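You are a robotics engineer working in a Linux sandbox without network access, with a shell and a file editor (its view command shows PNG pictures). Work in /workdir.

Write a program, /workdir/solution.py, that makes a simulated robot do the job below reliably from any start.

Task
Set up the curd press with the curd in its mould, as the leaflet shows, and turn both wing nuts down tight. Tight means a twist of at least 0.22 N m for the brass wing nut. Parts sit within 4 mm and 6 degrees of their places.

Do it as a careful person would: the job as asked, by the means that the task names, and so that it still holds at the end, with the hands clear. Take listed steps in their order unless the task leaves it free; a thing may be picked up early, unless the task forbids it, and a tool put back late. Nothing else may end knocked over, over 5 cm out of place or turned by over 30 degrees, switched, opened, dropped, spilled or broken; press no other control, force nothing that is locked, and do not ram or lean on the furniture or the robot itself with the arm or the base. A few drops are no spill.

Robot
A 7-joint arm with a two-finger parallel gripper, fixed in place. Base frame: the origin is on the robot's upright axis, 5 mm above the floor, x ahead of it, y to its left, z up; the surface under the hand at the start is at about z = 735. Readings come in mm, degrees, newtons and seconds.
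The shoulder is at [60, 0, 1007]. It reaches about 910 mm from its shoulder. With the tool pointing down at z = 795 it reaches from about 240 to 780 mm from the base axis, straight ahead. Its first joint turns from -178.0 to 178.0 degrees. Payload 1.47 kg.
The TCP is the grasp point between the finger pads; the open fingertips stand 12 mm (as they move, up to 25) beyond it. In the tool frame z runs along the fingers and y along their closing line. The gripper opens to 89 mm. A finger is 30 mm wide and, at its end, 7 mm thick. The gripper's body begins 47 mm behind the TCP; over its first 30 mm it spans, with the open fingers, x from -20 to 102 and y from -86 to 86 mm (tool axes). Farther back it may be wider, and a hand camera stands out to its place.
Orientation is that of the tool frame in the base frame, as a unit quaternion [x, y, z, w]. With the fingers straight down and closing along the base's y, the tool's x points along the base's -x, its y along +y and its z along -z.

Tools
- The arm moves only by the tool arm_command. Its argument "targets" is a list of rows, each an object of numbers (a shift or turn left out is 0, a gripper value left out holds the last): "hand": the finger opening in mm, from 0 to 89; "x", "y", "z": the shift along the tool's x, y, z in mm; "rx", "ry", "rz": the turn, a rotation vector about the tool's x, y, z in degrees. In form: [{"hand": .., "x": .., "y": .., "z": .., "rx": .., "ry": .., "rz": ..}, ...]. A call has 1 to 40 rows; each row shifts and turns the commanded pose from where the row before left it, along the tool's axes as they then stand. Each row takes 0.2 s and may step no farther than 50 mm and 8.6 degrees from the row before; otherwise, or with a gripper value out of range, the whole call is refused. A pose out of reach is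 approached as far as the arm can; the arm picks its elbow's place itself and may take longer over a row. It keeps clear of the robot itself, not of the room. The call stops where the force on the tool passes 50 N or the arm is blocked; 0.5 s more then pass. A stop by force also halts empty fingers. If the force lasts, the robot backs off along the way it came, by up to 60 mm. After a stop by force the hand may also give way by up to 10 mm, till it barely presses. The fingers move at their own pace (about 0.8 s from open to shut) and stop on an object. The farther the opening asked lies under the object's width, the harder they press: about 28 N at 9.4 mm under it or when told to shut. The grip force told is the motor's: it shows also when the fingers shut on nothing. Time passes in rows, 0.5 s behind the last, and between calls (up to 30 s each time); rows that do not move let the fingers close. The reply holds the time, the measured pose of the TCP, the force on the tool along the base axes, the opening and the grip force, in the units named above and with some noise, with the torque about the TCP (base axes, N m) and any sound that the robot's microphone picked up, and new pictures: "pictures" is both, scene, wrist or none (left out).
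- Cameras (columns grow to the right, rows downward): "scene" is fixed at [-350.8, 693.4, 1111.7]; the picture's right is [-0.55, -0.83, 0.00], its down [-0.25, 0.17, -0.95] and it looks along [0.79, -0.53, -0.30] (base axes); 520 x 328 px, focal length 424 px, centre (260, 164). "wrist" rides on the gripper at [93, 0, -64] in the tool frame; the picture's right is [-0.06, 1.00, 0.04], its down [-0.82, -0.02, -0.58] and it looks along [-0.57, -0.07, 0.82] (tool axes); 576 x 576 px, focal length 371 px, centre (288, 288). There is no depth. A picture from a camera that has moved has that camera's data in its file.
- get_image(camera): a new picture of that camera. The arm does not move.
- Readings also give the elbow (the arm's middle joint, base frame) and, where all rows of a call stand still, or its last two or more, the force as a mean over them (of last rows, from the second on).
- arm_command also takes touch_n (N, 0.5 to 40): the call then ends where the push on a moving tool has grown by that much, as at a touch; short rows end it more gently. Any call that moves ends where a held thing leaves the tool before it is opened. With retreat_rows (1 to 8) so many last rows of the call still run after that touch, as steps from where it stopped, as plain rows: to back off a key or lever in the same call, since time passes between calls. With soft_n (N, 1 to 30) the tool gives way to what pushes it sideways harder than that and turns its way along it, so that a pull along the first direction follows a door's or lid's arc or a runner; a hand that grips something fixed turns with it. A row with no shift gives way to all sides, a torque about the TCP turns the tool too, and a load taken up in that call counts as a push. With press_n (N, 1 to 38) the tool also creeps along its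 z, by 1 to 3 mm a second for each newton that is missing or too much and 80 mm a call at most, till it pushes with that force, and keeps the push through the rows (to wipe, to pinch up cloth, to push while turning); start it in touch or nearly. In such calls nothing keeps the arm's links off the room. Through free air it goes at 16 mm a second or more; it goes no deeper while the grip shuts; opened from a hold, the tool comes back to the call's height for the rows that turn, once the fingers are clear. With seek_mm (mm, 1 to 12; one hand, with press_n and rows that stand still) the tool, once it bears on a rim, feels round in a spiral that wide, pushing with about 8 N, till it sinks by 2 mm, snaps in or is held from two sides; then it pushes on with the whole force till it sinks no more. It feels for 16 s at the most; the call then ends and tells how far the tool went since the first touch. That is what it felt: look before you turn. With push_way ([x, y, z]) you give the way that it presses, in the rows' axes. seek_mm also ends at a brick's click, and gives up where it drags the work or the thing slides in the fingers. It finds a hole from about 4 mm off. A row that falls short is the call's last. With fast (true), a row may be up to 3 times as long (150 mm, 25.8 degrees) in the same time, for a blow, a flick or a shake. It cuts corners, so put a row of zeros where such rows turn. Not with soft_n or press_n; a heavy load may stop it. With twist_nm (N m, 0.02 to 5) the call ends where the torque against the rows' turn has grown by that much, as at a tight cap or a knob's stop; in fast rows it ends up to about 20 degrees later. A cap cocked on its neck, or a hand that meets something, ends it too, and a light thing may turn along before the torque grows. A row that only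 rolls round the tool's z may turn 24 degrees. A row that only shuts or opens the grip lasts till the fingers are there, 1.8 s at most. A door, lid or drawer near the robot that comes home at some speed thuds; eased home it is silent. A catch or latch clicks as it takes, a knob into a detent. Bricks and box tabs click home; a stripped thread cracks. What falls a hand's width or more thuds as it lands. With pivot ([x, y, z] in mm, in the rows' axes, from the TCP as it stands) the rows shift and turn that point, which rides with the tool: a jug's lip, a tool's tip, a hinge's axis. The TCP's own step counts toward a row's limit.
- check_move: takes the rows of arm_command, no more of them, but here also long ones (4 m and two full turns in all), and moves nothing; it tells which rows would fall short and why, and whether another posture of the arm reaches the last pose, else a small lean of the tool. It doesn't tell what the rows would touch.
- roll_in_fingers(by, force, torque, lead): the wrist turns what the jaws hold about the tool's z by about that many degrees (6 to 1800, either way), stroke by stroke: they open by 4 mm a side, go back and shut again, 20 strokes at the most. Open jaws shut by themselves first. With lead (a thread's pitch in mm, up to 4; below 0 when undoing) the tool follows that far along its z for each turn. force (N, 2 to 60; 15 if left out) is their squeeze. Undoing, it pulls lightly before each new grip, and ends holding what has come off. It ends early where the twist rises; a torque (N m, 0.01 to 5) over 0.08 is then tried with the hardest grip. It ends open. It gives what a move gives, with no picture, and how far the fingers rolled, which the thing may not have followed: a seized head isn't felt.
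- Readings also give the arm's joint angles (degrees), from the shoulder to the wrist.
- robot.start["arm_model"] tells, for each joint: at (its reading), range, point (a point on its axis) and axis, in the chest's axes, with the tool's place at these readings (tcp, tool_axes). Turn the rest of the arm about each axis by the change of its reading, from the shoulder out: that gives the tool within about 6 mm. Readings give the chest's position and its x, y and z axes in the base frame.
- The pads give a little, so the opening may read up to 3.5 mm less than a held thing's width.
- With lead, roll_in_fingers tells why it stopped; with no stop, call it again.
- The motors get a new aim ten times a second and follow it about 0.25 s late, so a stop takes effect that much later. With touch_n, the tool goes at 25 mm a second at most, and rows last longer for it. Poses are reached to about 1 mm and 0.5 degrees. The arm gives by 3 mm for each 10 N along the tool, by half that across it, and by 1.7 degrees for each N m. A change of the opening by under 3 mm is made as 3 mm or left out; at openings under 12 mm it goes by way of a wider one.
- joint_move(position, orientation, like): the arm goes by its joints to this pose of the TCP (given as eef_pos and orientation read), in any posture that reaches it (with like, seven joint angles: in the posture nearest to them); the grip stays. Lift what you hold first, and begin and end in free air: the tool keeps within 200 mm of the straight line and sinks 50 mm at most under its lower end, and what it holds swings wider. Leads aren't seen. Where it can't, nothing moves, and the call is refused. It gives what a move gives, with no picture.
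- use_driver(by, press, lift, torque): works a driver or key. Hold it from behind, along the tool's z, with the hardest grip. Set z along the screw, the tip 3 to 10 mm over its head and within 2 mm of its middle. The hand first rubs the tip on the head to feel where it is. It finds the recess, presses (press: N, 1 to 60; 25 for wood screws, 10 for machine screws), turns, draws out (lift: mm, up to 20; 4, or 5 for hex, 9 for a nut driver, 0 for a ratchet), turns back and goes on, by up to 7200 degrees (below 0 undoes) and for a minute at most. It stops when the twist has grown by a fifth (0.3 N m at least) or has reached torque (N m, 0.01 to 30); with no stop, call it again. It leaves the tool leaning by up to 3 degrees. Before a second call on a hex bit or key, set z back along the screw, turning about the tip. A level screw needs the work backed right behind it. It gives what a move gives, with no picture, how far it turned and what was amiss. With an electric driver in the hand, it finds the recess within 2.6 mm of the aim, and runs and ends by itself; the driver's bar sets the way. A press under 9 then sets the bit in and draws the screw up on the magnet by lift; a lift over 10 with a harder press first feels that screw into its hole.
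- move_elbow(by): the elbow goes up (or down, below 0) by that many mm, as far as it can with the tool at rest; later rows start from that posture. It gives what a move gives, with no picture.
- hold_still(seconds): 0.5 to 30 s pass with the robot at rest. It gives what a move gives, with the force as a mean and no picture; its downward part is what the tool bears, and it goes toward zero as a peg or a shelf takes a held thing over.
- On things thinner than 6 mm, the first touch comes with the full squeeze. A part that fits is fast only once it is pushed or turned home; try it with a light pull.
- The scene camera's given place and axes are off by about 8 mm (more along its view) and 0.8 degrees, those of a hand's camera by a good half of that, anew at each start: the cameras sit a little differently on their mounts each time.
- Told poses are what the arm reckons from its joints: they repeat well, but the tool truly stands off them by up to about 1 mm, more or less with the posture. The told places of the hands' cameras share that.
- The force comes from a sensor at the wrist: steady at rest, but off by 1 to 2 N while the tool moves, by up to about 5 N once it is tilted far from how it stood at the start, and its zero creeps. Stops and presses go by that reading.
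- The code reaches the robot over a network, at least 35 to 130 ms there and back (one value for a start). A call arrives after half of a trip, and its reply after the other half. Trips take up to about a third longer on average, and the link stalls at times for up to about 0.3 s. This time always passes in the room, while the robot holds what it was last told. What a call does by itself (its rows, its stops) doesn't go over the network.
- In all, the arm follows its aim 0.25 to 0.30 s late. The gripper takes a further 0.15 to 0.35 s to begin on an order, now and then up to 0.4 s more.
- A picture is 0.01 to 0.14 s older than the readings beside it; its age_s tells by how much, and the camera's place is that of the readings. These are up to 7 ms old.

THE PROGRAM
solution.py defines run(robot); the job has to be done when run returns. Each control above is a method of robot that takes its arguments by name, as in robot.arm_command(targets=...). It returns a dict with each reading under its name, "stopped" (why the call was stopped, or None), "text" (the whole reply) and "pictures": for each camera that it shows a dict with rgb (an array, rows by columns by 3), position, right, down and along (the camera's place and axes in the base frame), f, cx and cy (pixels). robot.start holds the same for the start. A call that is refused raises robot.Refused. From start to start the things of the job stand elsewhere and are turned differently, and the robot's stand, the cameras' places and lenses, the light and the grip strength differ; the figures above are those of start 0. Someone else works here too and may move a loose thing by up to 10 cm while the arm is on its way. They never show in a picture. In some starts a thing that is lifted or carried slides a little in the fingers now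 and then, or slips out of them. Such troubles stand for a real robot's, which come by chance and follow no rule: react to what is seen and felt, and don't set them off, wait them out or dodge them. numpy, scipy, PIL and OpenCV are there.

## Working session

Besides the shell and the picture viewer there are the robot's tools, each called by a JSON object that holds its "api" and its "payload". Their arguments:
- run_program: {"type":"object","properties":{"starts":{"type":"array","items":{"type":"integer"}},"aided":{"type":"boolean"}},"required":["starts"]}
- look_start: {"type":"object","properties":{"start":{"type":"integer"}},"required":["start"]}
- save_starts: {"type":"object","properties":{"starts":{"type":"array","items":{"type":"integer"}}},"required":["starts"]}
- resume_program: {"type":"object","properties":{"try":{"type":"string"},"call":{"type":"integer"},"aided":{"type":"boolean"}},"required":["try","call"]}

Start 0 reads:
time: 0.0
eef_pos: [396.2, 348.3, 1008.1]
orientation: [-0.001, 1.0, 0.0, 0.0]
force: [0.0, 0.0, 0.0]
wrist_torque: [0.0, 0.0, 0.0]
finger_gap: 88.8
finger_force: 0.1
joint angles: [43.2, 1.4, 2.8, 108.5, -0.1, 70.1, -134.0]
elbow: [101.9, 43.0, 1299.0]
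chest position: [0.1, -0.1, 1007.1]
chest axes: [[1.0, 0.0005, 0.0], [-0.0005, 1.0, 0.0], [0.0, 0.0, 1.0]]
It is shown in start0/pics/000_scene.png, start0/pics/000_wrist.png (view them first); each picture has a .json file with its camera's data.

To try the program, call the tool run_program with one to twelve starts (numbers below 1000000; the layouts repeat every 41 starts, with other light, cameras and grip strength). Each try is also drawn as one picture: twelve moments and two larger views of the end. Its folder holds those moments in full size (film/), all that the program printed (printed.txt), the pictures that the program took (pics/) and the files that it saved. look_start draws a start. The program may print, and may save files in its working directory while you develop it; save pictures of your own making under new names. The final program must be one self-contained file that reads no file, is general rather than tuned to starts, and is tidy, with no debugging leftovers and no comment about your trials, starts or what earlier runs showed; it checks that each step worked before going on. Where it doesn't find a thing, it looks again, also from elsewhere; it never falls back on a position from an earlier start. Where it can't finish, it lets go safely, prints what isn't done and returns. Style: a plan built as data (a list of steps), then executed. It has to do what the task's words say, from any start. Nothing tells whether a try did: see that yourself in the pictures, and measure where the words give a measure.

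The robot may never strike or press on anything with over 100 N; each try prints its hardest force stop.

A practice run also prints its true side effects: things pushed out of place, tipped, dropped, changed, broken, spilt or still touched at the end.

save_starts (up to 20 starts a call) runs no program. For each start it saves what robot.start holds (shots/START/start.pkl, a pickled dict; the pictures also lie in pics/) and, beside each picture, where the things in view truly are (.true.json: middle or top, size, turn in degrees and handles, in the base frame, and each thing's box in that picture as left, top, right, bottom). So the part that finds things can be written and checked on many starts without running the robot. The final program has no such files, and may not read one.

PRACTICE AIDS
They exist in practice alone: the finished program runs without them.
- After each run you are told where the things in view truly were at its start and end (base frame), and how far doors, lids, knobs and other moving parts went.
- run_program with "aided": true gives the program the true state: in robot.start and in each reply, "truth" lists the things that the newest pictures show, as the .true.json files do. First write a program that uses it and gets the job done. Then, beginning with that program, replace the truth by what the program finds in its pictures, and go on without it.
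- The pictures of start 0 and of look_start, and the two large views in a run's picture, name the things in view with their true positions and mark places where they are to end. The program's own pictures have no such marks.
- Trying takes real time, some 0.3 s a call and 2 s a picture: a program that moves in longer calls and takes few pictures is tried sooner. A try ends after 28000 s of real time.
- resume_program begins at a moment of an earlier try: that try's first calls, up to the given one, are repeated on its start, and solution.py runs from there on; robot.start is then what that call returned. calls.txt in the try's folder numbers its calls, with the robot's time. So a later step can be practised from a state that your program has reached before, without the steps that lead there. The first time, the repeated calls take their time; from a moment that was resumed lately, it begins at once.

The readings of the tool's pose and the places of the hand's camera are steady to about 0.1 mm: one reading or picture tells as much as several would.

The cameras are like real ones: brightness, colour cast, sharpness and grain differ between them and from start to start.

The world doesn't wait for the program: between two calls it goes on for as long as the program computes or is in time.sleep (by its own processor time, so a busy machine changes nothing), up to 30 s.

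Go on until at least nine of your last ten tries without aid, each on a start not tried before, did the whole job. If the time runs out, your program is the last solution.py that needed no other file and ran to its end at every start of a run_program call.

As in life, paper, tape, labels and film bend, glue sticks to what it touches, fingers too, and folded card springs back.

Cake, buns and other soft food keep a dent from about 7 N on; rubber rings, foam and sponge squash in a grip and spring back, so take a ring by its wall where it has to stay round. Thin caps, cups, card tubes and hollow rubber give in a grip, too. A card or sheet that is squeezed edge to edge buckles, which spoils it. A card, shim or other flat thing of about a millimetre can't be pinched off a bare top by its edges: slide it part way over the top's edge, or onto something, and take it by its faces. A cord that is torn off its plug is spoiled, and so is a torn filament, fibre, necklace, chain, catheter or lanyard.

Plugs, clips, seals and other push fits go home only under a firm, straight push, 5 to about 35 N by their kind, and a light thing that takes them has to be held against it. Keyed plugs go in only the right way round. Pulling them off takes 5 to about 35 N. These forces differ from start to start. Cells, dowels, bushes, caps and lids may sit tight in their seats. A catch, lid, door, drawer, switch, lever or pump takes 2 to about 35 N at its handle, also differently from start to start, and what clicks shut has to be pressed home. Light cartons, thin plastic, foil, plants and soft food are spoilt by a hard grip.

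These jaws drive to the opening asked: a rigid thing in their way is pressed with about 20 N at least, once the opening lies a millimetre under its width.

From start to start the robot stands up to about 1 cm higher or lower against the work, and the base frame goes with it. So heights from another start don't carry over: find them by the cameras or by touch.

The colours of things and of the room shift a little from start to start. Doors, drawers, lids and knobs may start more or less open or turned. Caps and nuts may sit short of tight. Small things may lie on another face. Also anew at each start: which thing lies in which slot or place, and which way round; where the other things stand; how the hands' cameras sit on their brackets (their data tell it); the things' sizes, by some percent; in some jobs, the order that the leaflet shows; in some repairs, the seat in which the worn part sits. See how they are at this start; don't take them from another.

```bash
cd /workdir; ls -laR . | head -50; cat start0/pics/*.json; nproc; free -g; python3 -V
```

```text
.:
total 16
drwxr-xr-x  4 agent agent 4096 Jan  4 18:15 .
drwxr-xr-x 22 root  root  4096 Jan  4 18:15 ..
drwxr-xr-x  2 agent agent 4096 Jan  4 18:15 pics
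drwxr-xr-x  3 agent agent 4096 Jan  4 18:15 start0

./pics:
total 8
drwxr-xr-x 2 agent agent 4096 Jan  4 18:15 .
drwxr-xr-x 4 agent agent 4096 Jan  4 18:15 ..

./start0:
total 12
drwxr-xr-x 3 agent agent 4096 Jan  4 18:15 .
drwxr-xr-x 4 agent agent 4096 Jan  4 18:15 ..
drwxr-xr-x 2 agent agent 4096 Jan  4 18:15 pics

./start0/pics:
total 680
drwxr-xr-x 2 agent agent   4096 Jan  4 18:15 .
drwxr-xr-x 3 agent agent   4096 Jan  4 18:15 ..
-rw-r--r-- 1 agent agent    196 Jan  1  1970 000_scene.json
-rw-r--r-- 1 agent agent 283804 Jan  1  1970 000_scene.png
-rw-r--r-- 1 agent agent    197 Jan  1  1970 000_wrist.json
-rw-r--r-- 1 agent agent 392923 Jan  1  1970 000_wrist.png
{"position": [-350.8, 693.4, 1111.7], "right": [-0.552, -0.8339, 0.0], "down": [-0.2529, 0.1674, -0.9529], "along": [0.7946, -0.526, -0.3033], "f": 424.0, "cx": 260.0, "cy": 164.0, "age_s": 0.128}{"position": [303.1, 348.2, 1072.7], "right": [0.0575, 0.9975, -0.0425], "down": [0.8168, -0.0226, 0.5763], "along": [0.574, -0.0678, -0.8161], "f": 371.4, "cx": 288.0, "cy": 288.0, "age_s": 0.024}2
               total        used        free      shared  buff/cache   available
Mem:               3           0           3           0           0           3
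Swap:              0           0           0
Python 3.13.15
```

View /workdir/start0/pics/000_scene.png

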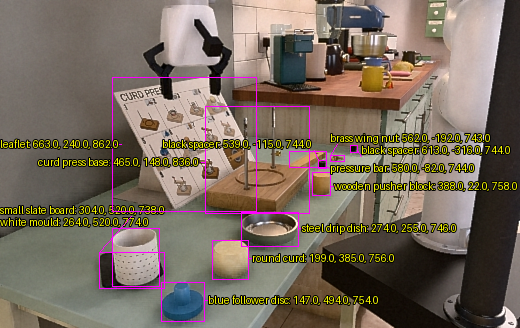

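View /workdir/start0/pics/000_wrist.png

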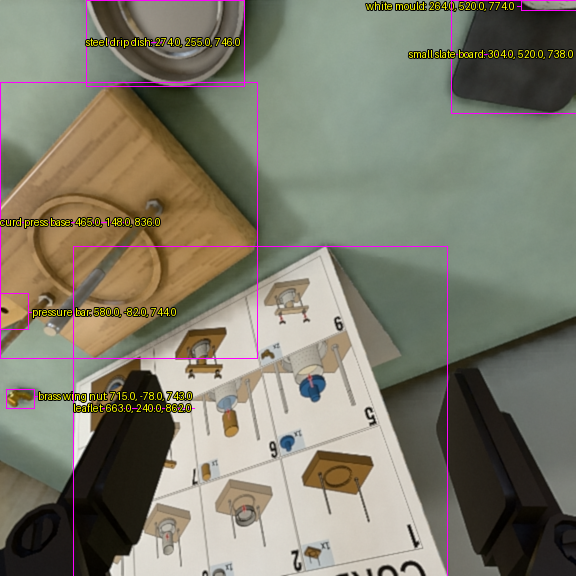

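{"api": "save_starts", "payload": {"starts": [0,1,2,3,4,5,6,7,8,9,10,11,12,13,14,15,16,17,18,19]}}

```text
shots/0: start.pkl, pics/000_scene.true.json, pics/000_wrist.true.json
shots/1: start.pkl, pics/000_scene.true.json, pics/000_wrist.true.json
shots/2: start.pkl, pics/000_scene.true.json, pics/000_wrist.true.json
shots/3: start.pkl, pics/000_scene.true.json, pics/000_wrist.true.json
shots/4: start.pkl, pics/000_scene.true.json, pics/000_wrist.true.json
shots/5: start.pkl, pics/000_scene.true.json, pics/000_wrist.true.json
shots/6: start.pkl, pics/000_scene.true.json, pics/000_wrist.true.json
shots/7: start.pkl, pics/000_scene.true.json, pics/000_wrist.true.json
shots/8: start.pkl, pics/000_scene.true.json, pics/000_wrist.true.json
shots/9: start.pkl, pics/000_scene.true.json, pics/000_wrist.true.json
shots/10: start.pkl, pics/000_scene.true.json, pics/000_wrist.true.json
shots/11: start.pkl, pics/000_scene.true.json, pics/000_wrist.true.json
shots/12: start.pkl, pics/000_scene.true.json, pics/000_wrist.true.json
shots/13: start.pkl, pics/000_scene.true.json, pics/000_wrist.true.json
shots/14: start.pkl, pics/000_scene.true.json, pics/000_wrist.true.json
shots/15: start.pkl, pics/000_scene.true.json, pics/000_wrist.true.json
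shots/16: start.pkl, pics/000_scene.true.json, pics/000_wrist.true.json
shots/17: start.pkl, pics/000_scene.true.json, pics/000_wrist.true.json
shots/18: start.pkl, pics/000_scene.true.json, pics/000_wrist.true.json
shots/19: start.pkl, pics/000_scene.true.json, pics/000_wrist.true.json
```

{"api": "look_start", "payload": {"start": 1}}

```text
time: 0.0
eef_pos: [197.9, 352.1, 1092.7]
orientation: [0.0, 1.0, 0.0, 0.0]
force: [0.0, 0.0, 0.0]
wrist_torque: [0.0, 0.0, 0.0]
finger_gap: 88.8
finger_force: 0.0
joint angles: [66.4, -19.2, 1.8, 115.6, 0.6, 83.6, -112.0]
elbow: [40.0, -41.7, 1301.1]
chest position: [0.1, -0.3, 1007.0]
chest axes: [[1.0, 0.0, 0.0], [0.0, 1.0, 0.0], [0.0, 0.0, 1.0]]
pictures: runs/002_start1/pics/000_scene.png, runs/002_start1/pics/000_wrist.png
```

```bash
cd /workdir; cat shots/0/pics/000_scene.true.json; echo; cat shots/0/pics/000_wrist.true.json; echo; python3 -c "
import pickle
d=pickle.load(open('shots/0/start.pkl','rb'))
for k,v in d.items():
    if k!='pictures': print(k,v)
print({k:{a:(b if a!='rgb' else b.shape) for a,b in v.items()} for k,v in d['pictures'].items()})
"; pip list 2>/dev/null; which gcc g++ cc
```

```text
{"time_s": 0.0, "things": [{"name": "curd press base", "centre": [465.0, 148.0, 836.0], "size": [250.0, 170.0, 203.0], "yaw": -56.0, "tilt": 0, "foot_top_z": [735.0, 938.0], "box": [205, 106, 309, 213]}, {"name": "steel drip dish", "centre": [274.0, 255.0, 746.0], "size": [110.0, 110.0, 22.0], "yaw": -45.0, "tilt": 0, "foot_top_z": [735.0, 757.0], "box": [241, 212, 298, 246]}, {"name": "white mould", "centre": [264.0, 520.0, 774.0], "size": [67.0, 67.0, 66.0], "yaw": -77.0, "tilt": 0, "foot_top_z": [741.0, 807.0], "box": [112, 228, 159, 286]}, {"name": "round curd", "centre": [199.0, 385.0, 756.0], "size": [58.0, 58.0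, 42.0], "yaw": 13.0, "tilt": 0, "foot_top_z": [735.0, 777.0], "box": [212, 240, 248, 279]}, {"name": "blue follower disc", "centre": [147.0, 494.0, 754.0], "size": [59.0, 59.0, 38.0], "yaw": -144.0, "tilt": 0, "foot_top_z": [735.0, 773.0], "box": [161, 282, 204, 321]}, {"name": "wooden pusher block", "centre": [388.0, 22.0, 758.0], "size": [43.0, 43.0, 46.0], "yaw": -149.0, "tilt": 0, "foot_top_z": [735.0, 781.0], "box": [312, 172, 330, 195]}, {"name": "pressure bar", "centre": [580.0, -82.0, 744.0], "size": [224.0, 36.0, 18.0], "yaw": 114.0, "tilt": 0, "foot_top_z": [735.0, 753.0], "box": [289, 151, 326, 167]}, {"name": "black spacer", "centre": [613.0, -316.0, 744.0], "size": [22.0, 22.0, 18.0], "yaw": 164.0, "tilt": 0, "foot_top_z": [735.0, 753.0], "box": [350, 145, 357, 152]}, {"name": "black spacer", "centre": [539.0, -115.0, 744.0], "size": [22.0, 22.0, 18.0], "yaw": 30.0, "tilt": 0, "foot_top_z": [735.0, 753.0], "box": [318, 160, 326, 168]}, {"name": "brass wing nut", "centre": [715.0, -78.0, 743.0], "size": [44.0, 17.0, 23.0], "yaw": 116.0, "tilt": 90, "foot_top_z": [735.0, 752.0]}, {"name": "brass wing nut", "centre": [562.0, -192.0, 743.0], "size": [44.0, 17.0, 23.0], "yaw": -107.0, "tilt": 90, "foot_top_z": [735.0, 752.0], "box": [330, 155, 344, 161]}, {"name": "small slate board", "centre": [304.0, 520.0, 738.0], "size": [109.0, 96.0, 6.0], "yaw": -11.0, "tilt": 0, "foot_top_z": [735.0, 741.0], "box": [99, 252, 164, 288]}, {"name": "leaflet", "centre": [663.0, 240.0, 862.0], "size": [403.0, 185.0, 254.0], "yaw": -59.0, "tilt": 0, "foot_top_z": [735.0, 989.0], "box": [112, 77, 256, 211]}]}
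{"time_s": 0.0, "things": [{"name": "curd press base", "centre": [465.0, 148.0, 836.0], "size": [250.0, 170.0, 203.0], "yaw": -56.0, "tilt": 0, "foot_top_z": [735.0, 938.0], "box": [0, 82, 257, 358]}, {"name": "steel drip dish", "centre": [274.0, 255.0, 746.0], "size": [110.0, 110.0, 22.0], "yaw": -45.0, "tilt": 0, "foot_top_z": [735.0, 757.0], "box": [86, 0, 244, 86]}, {"name": "white mould", "centre": [264.0, 520.0, 774.0], "size": [67.0, 67.0, 66.0], "yaw": -77.0, "tilt": 0, "foot_top_z": [741.0, 807.0], "box": [521, 0, 576, 10]}, {"name": "round curd", "centre": [199.0, 385.0, 756.0], "size": [58.0, 58.0, 42.0], "yaw": 13.0, "tilt": 0, "foot_top_z": [735.0, 777.0]}, {"name": "blue follower disc", "centre": [147.0, 494.0, 754.0], "size": [59.0, 59.0, 38.0], "yaw": -144.0, "tilt": 0, "foot_top_z": [735.0, 773.0]}, {"name": "wooden pusher block", "centre": [388.0, 22.0, 758.0], "size": [43.0, 43.0, 46.0], "yaw": -149.0, "tilt": 0, "foot_top_z": [735.0, 781.0]}, {"name": "pressure bar", "centre": [580.0, -82.0, 744.0], "size": [224.0, 36.0, 18.0], "yaw": 114.0, "tilt": 0, "foot_top_z": [735.0, 753.0], "box": [0, 293, 28, 329]}, {"name": "black spacer", "centre": [613.0, -316.0, 744.0], "size": [22.0, 22.0, 18.0], "yaw": 164.0, "tilt": 0, "foot_top_z": [735.0, 753.0]}, {"name": "black spacer", "centre": [539.0, -115.0, 744.0], "size": [22.0, 22.0, 18.0], "yaw": 30.0, "tilt": 0, "foot_top_z": [735.0, 753.0]}, {"name": "brass wing nut", "centre": [715.0, -78.0, 743.0], "size": [44.0, 17.0, 23.0], "yaw": 116.0, "tilt": 90, "foot_top_z": [735.0, 752.0], "box": [6, 389, 34, 408]}, {"name": "brass wing nut", "centre": [562.0, -192.0, 743.0], "size": [44.0, 17.0, 23.0], "yaw": -107.0, "tilt": 90, "foot_top_z": [735.0, 752.0]}, {"name": "small slate board", "centre": [304.0, 520.0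, 738.0], "size": [109.0, 96.0, 6.0], "yaw": -11.0, "tilt": 0, "foot_top_z": [735.0, 741.0], "box": [451, 0, 576, 113]}, {"name": "leaflet", "centre": [663.0, 240.0, 862.0], "size": [403.0, 185.0, 254.0], "yaw": -59.0, "tilt": 0, "foot_top_z": [735.0, 989.0], "box": [73, 246, 447, 576]}]}
stopped None
text time: 0.0
eef_pos: [396.2, 348.3, 1008.1]
orientation: [-0.001, 1.0, 0.0, 0.0]
force: [0.0, 0.0, 0.0]
wrist_torque: [0.0, 0.0, 0.0]
finger_gap: 88.8
finger_force: 0.1
joint angles: [43.2, 1.4, 2.8, 108.5, -0.1, 70.1, -134.0]
elbow: [101.9, 43.0, 1299.0]
chest position: [0.1, -0.1, 1007.1]
chest axes: [[1.0, 0.0005, 0.0], [-0.0005, 1.0, 0.0], [0.0, 0.0, 1.0]]
time 0.0
eef_pos [396.2, 348.3, 1008.1]
orientation [-0.001, 1.0, 0.0, 0.0]
force [0.0, 0.0, 0.0]
wrist_torque [0.0, 0.0, 0.0]
finger_gap 88.8
finger_force 0.1
joint angles [43.2, 1.4, 2.8, 108.5, -0.1, 70.1, -134.0]
elbow [101.9, 43.0, 1299.0]
chest position [0.1, -0.1, 1007.1]
chest axes [[1.0, 0.0005, 0.0], [-0.0005, 1.0, 0.0], [0.0, 0.0, 1.0]]
arm_model {'at': [43.19, 1.39, 2.84, 108.52, -0.08, 70.08, -133.98], 'range': [[-175.0, 175.0], [-116.0, 118.0], [-175.0, 175.0], [-3.0, 181.0], [-175.0, 175.0], [-95.0, 178.0], [-175.0, 175.0]], 'point': [[60.0, 0.0, 0.0], [60.0, 0.0, 0.0], [65.2, 4.9, 292.9], [101.6, 42.6, 291.6], [343.5, 293.4, 247.9], [343.5, 293.4, 247.9], [396.3, 348.1, 150.9]], 'axis': [[0.0, 0.0, 1.0], [-0.6844, 0.7291, 0.0], [0.0177, 0.0166, 0.9997], [-0.7196, 0.6944, 0.0012], [0.6526, 0.6769, -0.3405], [-0.7199, 0.694, -0.0001], [0.0003, 0.0002, -1.0]], 'slides': [False, False, False, False, False, False, False], 'tcp': [396.4, 348.2, 1.1], 'tool_axes': [[-1.0, -0.0005, -0.0003], [-0.0005, 1.0, 0.0002], [0.0003, 0.0002, -1.0]]}
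{'scene': {'position': array([-350.8,  693.4, 1111.7]), 'right': array([-0.552 , -0.8339,  0.    ]), 'down': array([-0.2529,  0.1674, -0.9529]), 'along': array([ 0.7946, -0.526 , -0.3033]), 'f': 424.0, 'cx': 260.0, 'cy': 164.0, 'age_s': 0.128, 'rgb': (328, 520, 3)}, 'wrist': {'position': array([ 303.1,  348.2, 1072.7]), 'right': array([ 0.0575,  0.9975, -0.0425]), 'down': array([ 0.8168, -0.0226,  0.5763]), 'along': array([ 0.574 , -0.0678, -0.8161]), 'f': 371.4, 'cx': 288.0, 'cy': 288.0, 'age_s': 0.024, 'rgb': (576, 576, 3)}}which: no gcc in (/usr/local/sbin:/usr/local/bin:/usr/sbin:/usr/bin:/sbin:/bin)
which: no g++ in (/usr/local/sbin:/usr/local/bin:/usr/sbin:/usr/bin:/sbin:/bin)
which: no cc in (/usr/local/sbin:/usr/local/bin:/usr/sbin:/usr/bin:/sbin:/bin)
```

View /workdir/runs/002_start1/pics/000_scene.png

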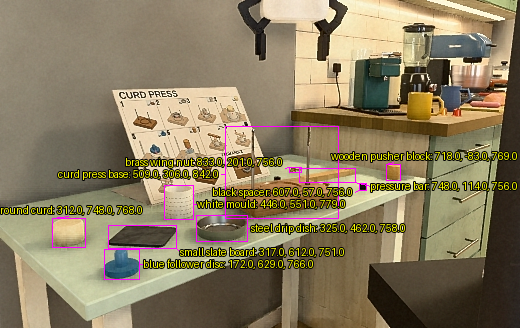

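View /workdir/runs/002_start1/pics/000_wrist.png

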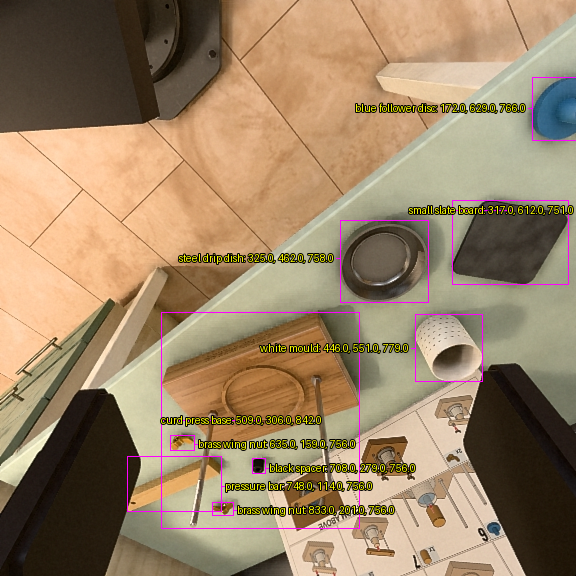

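{"api": "save_starts", "payload": {"starts": [20,21,22,23,24,25,26,27,28,29,30,31,32,33,34,35,36,37,38,39]}}

```text
shots/20: start.pkl, pics/000_scene.true.json, pics/000_wrist.true.json
shots/21: start.pkl, pics/000_scene.true.json, pics/000_wrist.true.json
shots/22: start.pkl, pics/000_scene.true.json, pics/000_wrist.true.json
shots/23: start.pkl, pics/000_scene.true.json, pics/000_wrist.true.json
shots/24: start.pkl, pics/000_scene.true.json, pics/000_wrist.true.json
shots/25: start.pkl, pics/000_scene.true.json, pics/000_wrist.true.json
shots/26: start.pkl, pics/000_scene.true.json, pics/000_wrist.true.json
shots/27: start.pkl, pics/000_scene.true.json, pics/000_wrist.true.json
shots/28: start.pkl, pics/000_scene.true.json, pics/000_wrist.true.json
shots/29: start.pkl, pics/000_scene.true.json, pics/000_wrist.true.json
shots/30: start.pkl, pics/000_scene.true.json, pics/000_wrist.true.json
shots/31: start.pkl, pics/000_scene.true.json, pics/000_wrist.true.json
shots/32: start.pkl, pics/000_scene.true.json, pics/000_wrist.true.json
shots/33: start.pkl, pics/000_scene.true.json, pics/000_wrist.true.json
shots/34: start.pkl, pics/000_scene.true.json, pics/000_wrist.true.json
shots/35: start.pkl, pics/000_scene.true.json, pics/000_wrist.true.json
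shots/36: start.pkl, pics/000_scene.true.json, pics/000_wrist.true.json
shots/37: start.pkl, pics/000_scene.true.json, pics/000_wrist.true.json
shots/38: start.pkl, pics/000_scene.true.json, pics/000_wrist.true.json
shots/39: start.pkl, pics/000_scene.true.json, pics/000_wrist.true.json
```

{"api": "save_starts", "payload": {"starts": [40,41,42,43,44,45,46,47,82,83]}}

```text
shots/40: start.pkl, pics/000_scene.true.json, pics/000_wrist.true.json
shots/41: start.pkl, pics/000_scene.true.json, pics/000_wrist.true.json
shots/42: start.pkl, pics/000_scene.true.json, pics/000_wrist.true.json
shots/43: start.pkl, pics/000_scene.true.json, pics/000_wrist.true.json
shots/44: start.pkl, pics/000_scene.true.json, pics/000_wrist.true.json
shots/45: start.pkl, pics/000_scene.true.json, pics/000_wrist.true.json
shots/46: start.pkl, pics/000_scene.true.json, pics/000_wrist.true.json
shots/47: start.pkl, pics/000_scene.true.json, pics/000_wrist.true.json
shots/82: start.pkl, pics/000_scene.true.json, pics/000_wrist.true.json
shots/83: start.pkl, pics/000_scene.true.json, pics/000_wrist.true.json
```

```bash
cd /workdir; mkdir -p tools; cat > tools/common.py <<'E'
import json,pickle,glob,os,numpy as np
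def truth(s):
    out=[]
    for c in ('scene','wrist'):
        for t in json.load(open(f'/workdir/shots/{s}/pics/000_{c}.true.json'))['things']:
            if not any(o['name']==t['name'] and o['centre']==t['centre'] for o in out): out.append(t)
    return out
def start(s): return pickle.load(open(f'/workdir/shots/{s}/start.pkl','rb'))
E
python3 - <<'E'
import sys; sys.path.insert(0,'tools')
from common import *
import collections
by=collections.defaultdict(list)
for s in range(40):
    T=truth(s); d=start(s)
    print(s,len(T),d['eef_pos'],d['orientation'],d['pictures']['scene']['position'], [ (t['centre'],t['yaw'],t['foot_top_z']) for t in T if 'base' in t['name']])
    for t in T: by[t['name']].append((s,t))
for k,v in by.items():
    sz=np.array([t['size'] for s,t in v]); r=np.array([np.hypot(*t['centre'][:2]) for s,t in v])
    print(k,len(v),sz.min(0),sz.max(0),'r',r.min().round(),r.max().round(),collections.Counter(t['tilt'] for s,t in v), set(k for s,t in v for k in t))
E
python3 -c "
import cv2,scipy,numpy,PIL;print(cv2.__version__,scipy.__version__,numpy.__version__,PIL.__version__)
import pkgutil;print([m.name for m in pkgutil.iter_modules() if 'site-packages' in str(m.module_finder)])"
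```

```text
0 13 [396.2, 348.3, 1008.1] [-0.001, 1.0, 0.0, 0.0] [-350.8  693.4 1111.7] [([465.0, 148.0, 836.0], -56.0, [735.0, 938.0])]
1 12 [197.9, 352.1, 1092.7] [0.0, 1.0, 0.0, 0.0] [-499.7  503.5 1073. ] [([509.0, 306.0, 842.0], -69.0, [748.0, 936.0])]
2 13 [378.7, 376.3, 1078.6] [0.0, 1.0, -0.002, 0.001] [ 691.9 -699.  1182.1] [([536.0, 229.0, 857.0], -41.0, [748.0, 965.0])]
3 13 [428.1, 203.2, 1052.7] [0.001, 1.0, -0.001, 0.0] [ -64.4  789.1 1176.5] [([530.0, -6.0, 846.0], -61.0, [737.0, 956.0])]
4 12 [419.9, 209.7, 1037.8] [-0.001, 1.0, 0.0, 0.0] [ 617.9 -600.7 1062.5] [([413.0, 355.0, 836.0], 83.0, [738.0, 935.0])]
5 12 [410.4, 341.8, 1076.7] [0.0, 1.0, 0.0, 0.0] [-192.4  725.3 1269.4] [([587.0, 167.0, 829.0], -90.0, [735.0, 923.0])]
6 12 [89.6, 493.0, 1021.7] [0.0, 1.0, 0.001, 0.0] [ 881.1 -314.3 1227.3] [([430.0, 373.0, 828.0], -33.0, [734.0, 923.0])]
7 12 [200.8, 451.1, 1061.3] [0.0, 1.0, 0.0, -0.001] [ 528.  -599.1 1318.7] [([543.0, 254.0, 839.0], 21.0, [739.0, 940.0])]
8 11 [370.5, 126.5, 1052.0] [0.0, 1.0, 0.0, 0.0] [ 553.8 -574.8 1181.2] [([300.0, 302.0, 836.0], -26.0, [734.0, 938.0])]
9 11 [371.3, 141.8, 1009.7] [0.0, 1.0, 0.0, 0.0] [ 625.  -565.4 1294.7] [([375.0, 351.0, 835.0], -45.0, [739.0, 931.0])]
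10 12 [454.7, -192.3, 1069.7] [0.0, 1.0, 0.0, 0.0] [-389.2  539.2 1320.3] [([505.0, 253.0, 837.0], 112.0, [738.0, 935.0])]
11 12 [412.0, 339.5, 1069.0] [0.0, 1.0, 0.001, 0.0] [ 242.6 -509.9 1180.3] [([387.0, 401.0, 846.0], -149.0, [745.0, 947.0])]
12 12 [453.1, 1.2, 1064.1] [0.0, 1.0, 0.0, 0.0] [  34.5 -744.5 1253.2] [([446.0, -1.0, 854.0], -87.0, [745.0, 963.0])]
13 11 [391.3, -23.6, 1051.8] [0.002, 1.0, 0.0, 0.0] [ 485.  -647.5 1203.7] [([462.0, 325.0, 848.0], 139.0, [742.0, 953.0])]
14 11 [523.9, -14.9, 1040.7] [0.001, 1.0, 0.0, 0.0] [-335.1  675.7 1137.8] [([547.0, 179.0, 831.0], -66.0, [733.0, 929.0])]
15 11 [473.5, 246.8, 1103.0] [0.0, 1.0, 0.0, 0.0] [-426.2  651.5 1147.5] [([415.0, 351.0, 849.0], -50.0, [745.0, 953.0])]
16 12 [442.2, -136.6, 1053.3] [-0.001, 1.0, 0.0, 0.0] [  73.7  808.7 1255.2] [([481.0, 26.0, 838.0], 95.0, [732.0, 944.0])]
17 11 [165.7, 344.7, 1083.6] [-0.001, 1.0, -0.002, 0.002] [ 511.2 -644.5 1126.4] [([450.0, 373.0, 830.0], -20.0, [732.0, 928.0])]
18 13 [242.0, 344.1, 1075.7] [0.001, 1.0, 0.0, 0.0] [ 577.3 -721.5 1141.2] [([383.0, 288.0, 841.0], -42.0, [743.0, 939.0])]
19 12 [364.3, 131.5, 994.1] [0.003, 1.0, 0.002, 0.0] [-683.1  695.2 1431.1] [([452.0, 227.0, 840.0], -57.0, [736.0, 944.0])]
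20 12 [398.2, -174.2, 1080.6] [0.0, 1.0, 0.0, 0.0] [ -181.8 -1129.5  1362.4] [([415.0, -81.0, 853.0], -177.0, [749.0, 957.0])]
21 11 [441.9, 217.1, 1096.1] [0.0, 1.0, 0.001, 0.001] [-507.3  572.7 1230.5] [([451.0, 359.0, 835.0], -55.0, [740.0, 930.0])]
22 11 [370.9, 125.6, 1083.0] [0.001, 1.0, 0.001, 0.0] [-532.7  273.7 1203.5] [([412.0, 436.0, 838.0], 45.0, [731.0, 944.0])]
23 13 [372.0, 122.4, 1073.5] [0.0, 1.0, 0.0, 0.0] [  36.4 -837.3 1291.2] [([424.0, -19.0, 842.0], -75.0, [738.0, 946.0])]
24 12 [462.8, 244.0, 1025.6] [0.0, 1.0, 0.0, 0.0] [-550.8  522.5 1108.4] [([385.0, 274.0, 833.0], -150.0, [732.0, 934.0])]
25 11 [397.0, 62.4, 1102.2] [0.0, 1.0, 0.0, 0.0] [ 594.5 -746.4 1314.8] [([450.0, 187.0, 852.0], -144.0, [743.0, 961.0])]
26 11 [432.1, -165.7, 1058.6] [0.0, 1.0, 0.0, -0.001] [ 608.2 -715.8 1109.6] [([413.0, 312.0, 843.0], -19.0, [748.0, 937.0])]
27 11 [456.0, 79.1, 1055.2] [0.0, 1.0, 0.0, 0.0] [ 542.8 -794.3 1298. ] [([634.0, 120.0, 835.0], 46.0, [731.0, 939.0])]
28 11 [376.0, -142.9, 1074.1] [-0.002, 1.0, 0.0, 0.001] [ -60.3  881.9 1255.7] [([579.0, 88.0, 849.0], -86.0, [744.0, 954.0])]
29 13 [279.2, 424.2, 1000.8] [-0.001, 1.0, -0.001, 0.0] [ 635.2 -519.7 1308.4] [([493.0, 270.0, 828.0], -59.0, [734.0, 922.0])]
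30 12 [451.0, -104.7, 1009.4] [-0.001, 1.0, 0.0, 0.0] [-352.   674.5 1235.4] [([524.0, 252.0, 844.0], -42.0, [737.0, 951.0])]
31 11 [358.8, 19.0, 1089.7] [0.0, 1.0, 0.0, 0.001] [ 541.8 -624.6 1299.1] [([501.0, 346.0, 837.0], -59.0, [737.0, 936.0])]
32 11 [457.1, -71.5, 1053.9] [0.0, 1.0, 0.001, 0.0] [-496.8  515.5 1144.1] [([464.0, 251.0, 835.0], -21.0, [738.0, 932.0])]
33 12 [325.8, 145.7, 1052.7] [0.0, 1.0, 0.0, -0.001] [ 196.5 -923.4 1318.7] [([432.0, -48.0, 848.0], -81.0, [748.0, 948.0])]
34 9 [72.6, 501.9, 1100.7] [0.002, 1.0, 0.0, 0.0] [-379.8  829.8 1140.5] [([508.0, 357.0, 851.0], -42.0, [747.0, 956.0])]
35 11 [407.9, -4.7, 1033.1] [0.001, 1.0, 0.0, 0.0] [-513.4  576.  1236. ] [([473.0, 359.0, 839.0], -24.0, [740.0, 937.0])]
36 11 [433.8, 109.6, 1057.7] [0.001, 1.0, 0.0, 0.0] [  40.4  756.4 1303. ] [([605.0, 15.0, 831.0], -74.0, [732.0, 930.0])]
37 11 [341.6, 158.6, 1014.8] [0.0, 1.0, -0.001, 0.0] [ 646.4 -517.6 1178. ] [([356.0, 364.0, 838.0], -19.0, [732.0, 944.0])]
38 11 [387.9, -252.3, 1097.8] [0.0, 1.0, 0.002, 0.002] [ -90.7 -825.3 1147.2] [([470.0, -14.0, 852.0], 22.0, [750.0, 955.0])]
39 12 [138.2, 329.3, 1056.1] [-0.001, 1.0, 0.001, 0.0] [ 623.6 -690.8 1173.1] [([383.0, 241.0, 835.0], -23.0, [735.0, 934.0])]
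curd press base 40 [231. 157. 187.] [270. 184. 219.] r 423.0 645.0 Counter({0: 40}) {'name', 'tilt', 'box', 'yaw', 'centre', 'size', 'foot_top_z'}
steel drip dish 40 [102. 102.  20.] [119. 119.  24.] r 366.0 670.0 Counter({0: 40}) {'name', 'tilt', 'box', 'yaw', 'centre', 'size', 'foot_top_z'}
white mould 40 [62. 62. 61.] [72. 72. 71.] r 405.0 730.0 Counter({0: 40}) {'name', 'tilt', 'box', 'yaw', 'centre', 'size', 'foot_top_z'}
round curd 40 [54. 54. 39.] [63. 63. 45.] r 433.0 854.0 Counter({0: 37, 8: 1, 7: 1, 9: 1}) {'name', 'tilt', 'box', 'yaw', 'centre', 'size', 'foot_top_z'}
blue follower disc 40 [54. 54. 35.] [63. 63. 41.] r 429.0 764.0 Counter({0: 40}) {'name', 'tilt', 'box', 'yaw', 'centre', 'size', 'foot_top_z'}
wooden pusher block 40 [40. 40. 43.] [46. 46. 50.] r 389.0 868.0 Counter({0: 40}) {'name', 'tilt', 'box', 'yaw', 'centre', 'size', 'foot_top_z'}
pressure bar 40 [207.  33.  17.] [242.  39.  19.] r 563.0 835.0 Counter({0: 40}) {'name', 'tilt', 'box', 'yaw', 'centre', 'size', 'foot_top_z'}
black spacer 78 [20. 20. 17.] [24. 24. 19.] r 411.0 916.0 Counter({0: 78}) {'name', 'tilt', 'box', 'yaw', 'centre', 'size', 'foot_top_z'}
brass wing nut 78 [40. 16. 21.] [47. 18. 25.] r 376.0 884.0 Counter({90: 78}) {'name', 'tilt', 'box', 'yaw', 'centre', 'size', 'foot_top_z'}
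small slate board 13 [102.  94.   6.] [110. 100.   6.] r 542.0 749.0 Counter({0: 8, 180: 5}) {'name', 'tilt', 'box', 'yaw', 'centre', 'size', 'foot_top_z'}
leaflet 14 [388. 178. 245.] [450. 206. 284.] r 703.0 833.0 Counter({0: 14}) {'name', 'tilt', 'box', 'yaw', 'centre', 'size', 'foot_top_z'}
yellow mug 2 [114.  74.  85.] [129.  84.  97.] r 846.0 902.0 Counter({0: 2}) {'name', 'tilt', 'box', 'yaw', 'centre', 'size', 'foot_top_z'}
4.12.0 1.16.1 2.3.5 12.3.0
['OpenGL', 'PIL', 'absl', 'etils', 'fsspec', 'glfw', 'importlib_resources', 'mujoco', 'numpy', 'scipy', 'typing_extensions', 'zipp']
```

```bash
cd /workdir; cat > tools/layouts.py <<'E'
import sys; sys.path.insert(0,'tools')
from common import *
import cv2
col={'curd press base':(40,120,180),'steel drip dish':(150,150,150),'white mould':(0,0,255),'round curd':(0,200,200),'blue follower disc':(255,100,0),'wooden pusher block':(0,130,255),'pressure bar':(0,100,200),'black spacer':(0,0,0),'brass wing nut':(200,0,200)}
def draw(s,W=330):
    im=np.full((W,W,3),255,np.uint8); k=W/1500
    P=lambda x,y:(int(W*0.6-y*k),int(W*0.8-x*k))
    cv2.circle(im,P(0,0),int(780*k),(200,200,200),1);cv2.circle(im,P(0,0),4,(0,0,0),-1)
    for t in truth(s):
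        c=np.array(t['centre'][:2]);a=np.radians(t['yaw']);R=np.array([[np.cos(a),-np.sin(a)],[np.sin(a),np.cos(a)]])
        sx,sy=t['size'][:2]
        cl=col.get(t['name'],(0,160,0))
        if sx==sy: cv2.circle(im,P(*c),int(sx/2*k),cl,1)
        else: cv2.polylines(im,[np.array([P(*(c+R@np.array([i*sx/2,j*sy/2]))) for i,j in((1,1),(1,-1),(-1,-1),(-1,1))])],True,cl,1)
    e=start(s)['eef_pos'];cv2.drawMarker(im,P(e[0],e[1]),(0,0,255),cv2.MARKER_CROSS,6)
    cv2.putText(im,str(s),(5,20),0,0.6,(0,0,0),1);im[-1]=0;im[:,-1]=0
    return im
for n,(a,b) in enumerate([(0,20),(20,40)]):
    ims=[draw(s) for s in range(a,b)]
    cv2.imwrite(f'pics/lay{n}.png',np.vstack([np.hstack(ims[i:i+5]) for i in range(0,20,5)]))
E
python3 tools/layouts.py
python3 - <<'E'
import sys; sys.path.insert(0,'/workdir/tools')
from common import *
for s in (0,41,82,1,42,83):
    print(s,start(s)['eef_pos'])
    for t in truth(s): print('  ',t['name'],t['centre'],t['size'],t['yaw'],t['tilt'],t['foot_top_z'])
E
```

```text
0 [396.2, 348.3, 1008.1]
   curd press base [465.0, 148.0, 836.0] [250.0, 170.0, 203.0] -56.0 0 [735.0, 938.0]
   steel drip dish [274.0, 255.0, 746.0] [110.0, 110.0, 22.0] -45.0 0 [735.0, 757.0]
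   white mould [264.0, 520.0, 774.0] [67.0, 67.0, 66.0] -77.0 0 [741.0, 807.0]
   round curd [199.0, 385.0, 756.0] [58.0, 58.0, 42.0] 13.0 0 [735.0, 777.0]
   blue follower disc [147.0, 494.0, 754.0] [59.0, 59.0, 38.0] -144.0 0 [735.0, 773.0]
   wooden pusher block [388.0, 22.0, 758.0] [43.0, 43.0, 46.0] -149.0 0 [735.0, 781.0]
   pressure bar [580.0, -82.0, 744.0] [224.0, 36.0, 18.0] 114.0 0 [735.0, 753.0]
   black spacer [613.0, -316.0, 744.0] [22.0, 22.0, 18.0] 164.0 0 [735.0, 753.0]
   black spacer [539.0, -115.0, 744.0] [22.0, 22.0, 18.0] 30.0 0 [735.0, 753.0]
   brass wing nut [715.0, -78.0, 743.0] [44.0, 17.0, 23.0] 116.0 90 [735.0, 752.0]
   brass wing nut [562.0, -192.0, 743.0] [44.0, 17.0, 23.0] -107.0 90 [735.0, 752.0]
   small slate board [304.0, 520.0, 738.0] [109.0, 96.0, 6.0] -11.0 0 [735.0, 741.0]
   leaflet [663.0, 240.0, 862.0] [403.0, 185.0, 254.0] -59.0 0 [735.0, 989.0]
41 [391.2, -10.4, 1046.2]
   curd press base [465.0, 148.0, 836.0] [250.0, 170.0, 203.0] -56.0 0 [735.0, 938.0]
   steel drip dish [274.0, 255.0, 746.0] [110.0, 110.0, 22.0] -45.0 0 [735.0, 757.0]
   white mould [264.0, 520.0, 774.0] [67.0, 67.0, 66.0] -77.0 0 [741.0, 807.0]
   round curd [199.0, 385.0, 756.0] [58.0, 58.0, 42.0] 13.0 0 [735.0, 777.0]
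   blue follower disc [147.0, 494.0, 754.0] [59.0, 59.0, 38.0] -144.0 0 [735.0, 773.0]
   wooden pusher block [388.0, 22.0, 758.0] [43.0, 43.0, 46.0] -149.0 0 [735.0, 781.0]
   pressure bar [580.0, -82.0, 744.0] [224.0, 36.0, 18.0] 114.0 0 [735.0, 753.0]
   black spacer [613.0, -316.0, 744.0] [22.0, 22.0, 18.0] 164.0 0 [735.0, 753.0]
   black spacer [539.0, -115.0, 744.0] [22.0, 22.0, 18.0] 30.0 0 [735.0, 753.0]
   brass wing nut [715.0, -78.0, 743.0] [44.0, 17.0, 23.0] 116.0 90 [735.0, 752.0]
   brass wing nut [562.0, -192.0, 743.0] [44.0, 17.0, 23.0] -107.0 90 [735.0, 752.0]
   leaflet [663.0, 240.0, 862.0] [403.0, 185.0, 254.0] -59.0 0 [735.0, 989.0]
82 [457.0, 276.0, 992.6]
   curd press base [465.0, 148.0, 836.0] [250.0, 170.0, 203.0] -56.0 0 [735.0, 938.0]
   steel drip dish [274.0, 255.0, 746.0] [110.0, 110.0, 22.0] -45.0 0 [735.0, 757.0]
   white mould [264.0, 520.0, 774.0] [67.0, 67.0, 66.0] -77.0 0 [741.0, 807.0]
   round curd [199.0, 385.0, 756.0] [58.0, 58.0, 42.0] 13.0 0 [735.0, 777.0]
   blue follower disc [147.0, 493.0, 754.0] [59.0, 59.0, 38.0] -144.0 0 [735.0, 773.0]
   wooden pusher block [388.0, 22.0, 758.0] [43.0, 43.0, 46.0] -149.0 0 [735.0, 781.0]
   pressure bar [580.0, -82.0, 744.0] [224.0, 36.0, 18.0] 114.0 0 [735.0, 753.0]
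   black spacer [613.0, -316.0, 744.0] [22.0, 22.0, 18.0] 164.0 0 [735.0, 753.0]
   black spacer [539.0, -115.0, 744.0] [22.0, 22.0, 18.0] 30.0 0 [735.0, 753.0]
   brass wing nut [715.0, -79.0, 743.0] [44.0, 17.0, 23.0] 116.0 90 [735.0, 752.0]
   brass wing nut [561.0, -193.0, 743.0] [44.0, 17.0, 23.0] -107.0 90 [735.0, 752.0]
   leaflet [663.0, 240.0, 862.0] [403.0, 185.0, 254.0] -59.0 0 [735.0, 989.0]
   small slate board [305.0, 520.0, 738.0] [109.0, 96.0, 6.0] -11.0 0 [735.0, 741.0]
1 [197.9, 352.1, 1092.7]
   curd press base [509.0, 306.0, 842.0] [231.0, 157.0, 187.0] -69.0 0 [748.0, 936.0]
   steel drip dish [325.0, 462.0, 758.0] [102.0, 102.0, 20.0] -46.0 0 [748.0, 768.0]
   white mould [446.0, 551.0, 779.0] [62.0, 62.0, 61.0] 170.0 0 [748.0, 809.0]
   round curd [312.0, 748.0, 768.0] [54.0, 54.0, 39.0] 68.0 0 [748.0, 787.0]
   blue follower disc [172.0, 629.0, 766.0] [54.0, 54.0, 35.0] -98.0 0 [748.0, 783.0]
   wooden pusher block [718.0, -83.0, 769.0] [40.0, 40.0, 43.0] -38.0 0 [748.0, 791.0]
   pressure bar [748.0, 114.0, 756.0] [207.0, 33.0, 17.0] -62.0 0 [748.0, 765.0]
   black spacer [708.0, 279.0, 756.0] [20.0, 20.0, 17.0] 60.0 0 [748.0, 765.0]
   black spacer [607.0, 57.0, 756.0] [20.0, 20.0, 17.0] -178.0 0 [748.0, 765.0]
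   brass wing nut [833.0, 201.0, 756.0] [40.0, 16.0, 21.0] -73.0 90 [748.0, 764.0]
   brass wing nut [635.0, 159.0, 756.0] [40.0, 16.0, 21.0] 116.0 90 [748.0, 764.0]
   small slate board [317.0, 612.0, 751.0] [108.0, 94.0, 6.0] -103.0 0 [748.0, 754.0]
42 [372.7, 119.8, 1007.5]
   curd press base [509.0, 306.0, 842.0] [231.0, 157.0, 187.0] -69.0 0 [748.0, 936.0]
   steel drip dish [325.0, 461.0, 758.0] [102.0, 102.0, 20.0] -46.0 0 [748.0, 768.0]
   white mould [446.0, 551.0, 779.0] [62.0, 62.0, 61.0] 170.0 0 [748.0, 809.0]
   round curd [312.0, 748.0, 768.0] [54.0, 54.0, 39.0] 68.0 0 [748.0, 787.0]
   blue follower disc [173.0, 629.0, 766.0] [54.0, 54.0, 35.0] -98.0 0 [748.0, 783.0]
   wooden pusher block [718.0, -83.0, 769.0] [40.0, 40.0, 43.0] -38.0 0 [748.0, 791.0]
   pressure bar [748.0, 114.0, 756.0] [207.0, 33.0, 17.0] -62.0 0 [748.0, 765.0]
   black spacer [708.0, 279.0, 756.0] [20.0, 20.0, 17.0] 60.0 0 [748.0, 765.0]
   black spacer [607.0, 57.0, 756.0] [20.0, 20.0, 17.0] -178.0 0 [748.0, 765.0]
   brass wing nut [833.0, 200.0, 756.0] [40.0, 16.0, 21.0] -73.0 90 [748.0, 764.0]
   brass wing nut [635.0, 159.0, 756.0] [40.0, 16.0, 21.0] 116.0 90 [748.0, 764.0]
83 [386.7, 254.3, 1055.2]
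   curd press base [509.0, 306.0, 842.0] [231.0, 157.0, 187.0] -69.0 0 [748.0, 936.0]
   steel drip dish [325.0, 461.0, 758.0] [102.0, 102.0, 20.0] -46.0 0 [748.0, 768.0]
   white mould [446.0, 551.0, 779.0] [62.0, 62.0, 61.0] 170.0 0 [748.0, 809.0]
   round curd [312.0, 748.0, 768.0] [54.0, 54.0, 39.0] 68.0 0 [748.0, 787.0]
   blue follower disc [173.0, 629.0, 766.0] [54.0, 54.0, 35.0] -98.0 0 [748.0, 783.0]
   wooden pusher block [718.0, -83.0, 769.0] [40.0, 40.0, 43.0] -38.0 0 [748.0, 791.0]
   pressure bar [748.0, 114.0, 756.0] [207.0, 33.0, 17.0] -62.0 0 [748.0, 765.0]
   black spacer [708.0, 279.0, 756.0] [20.0, 20.0, 17.0] 60.0 0 [748.0, 765.0]
   black spacer [607.0, 57.0, 756.0] [20.0, 20.0, 17.0] -178.0 0 [748.0, 765.0]
   brass wing nut [833.0, 200.0, 756.0] [40.0, 16.0, 21.0] -73.0 90 [748.0, 764.0]
   brass wing nut [635.0, 159.0, 756.0] [40.0, 16.0, 21.0] 116.0 90 [748.0, 764.0]
```

View /workdir/pics/lay0.png

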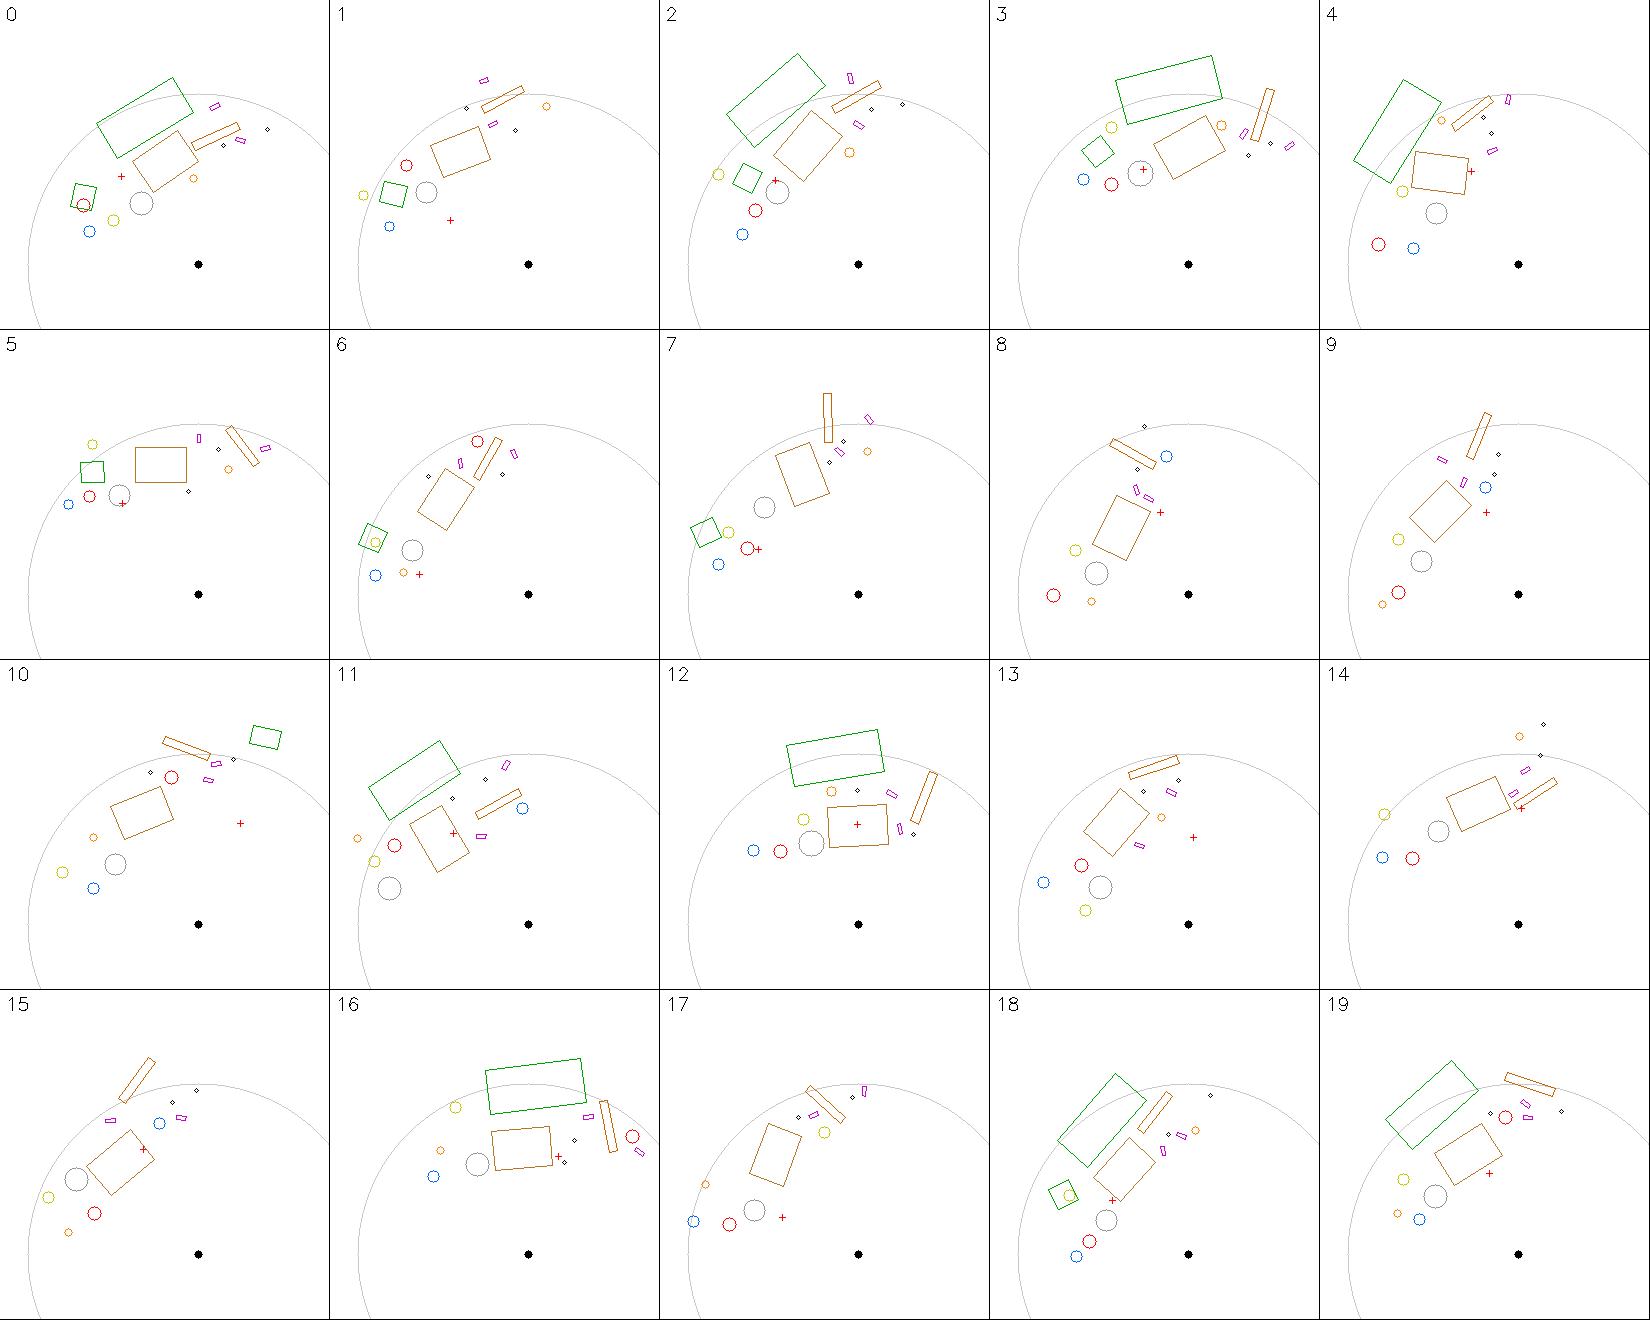

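```bash
cd /workdir; python3 - <<'E'
import sys; sys.path.insert(0,'/workdir/tools')
from common import *
import cv2
for n,(a,b) in enumerate([(0,12),(12,24),(24,36)]):
    ims=[]
    for s in range(a,b):
        im=start(s)['pictures']['scene']['rgb'][...,::-1].copy(); cv2.putText(im,str(s),(5,20),0,0.7,(0,255,255),2); ims.append(im)
    cv2.imwrite(f'pics/sc{n}.jpg',np.vstack([np.hstack(ims[i:i+3]) for i in range(0,12,3)]))
E
```

```text
(no output)
```

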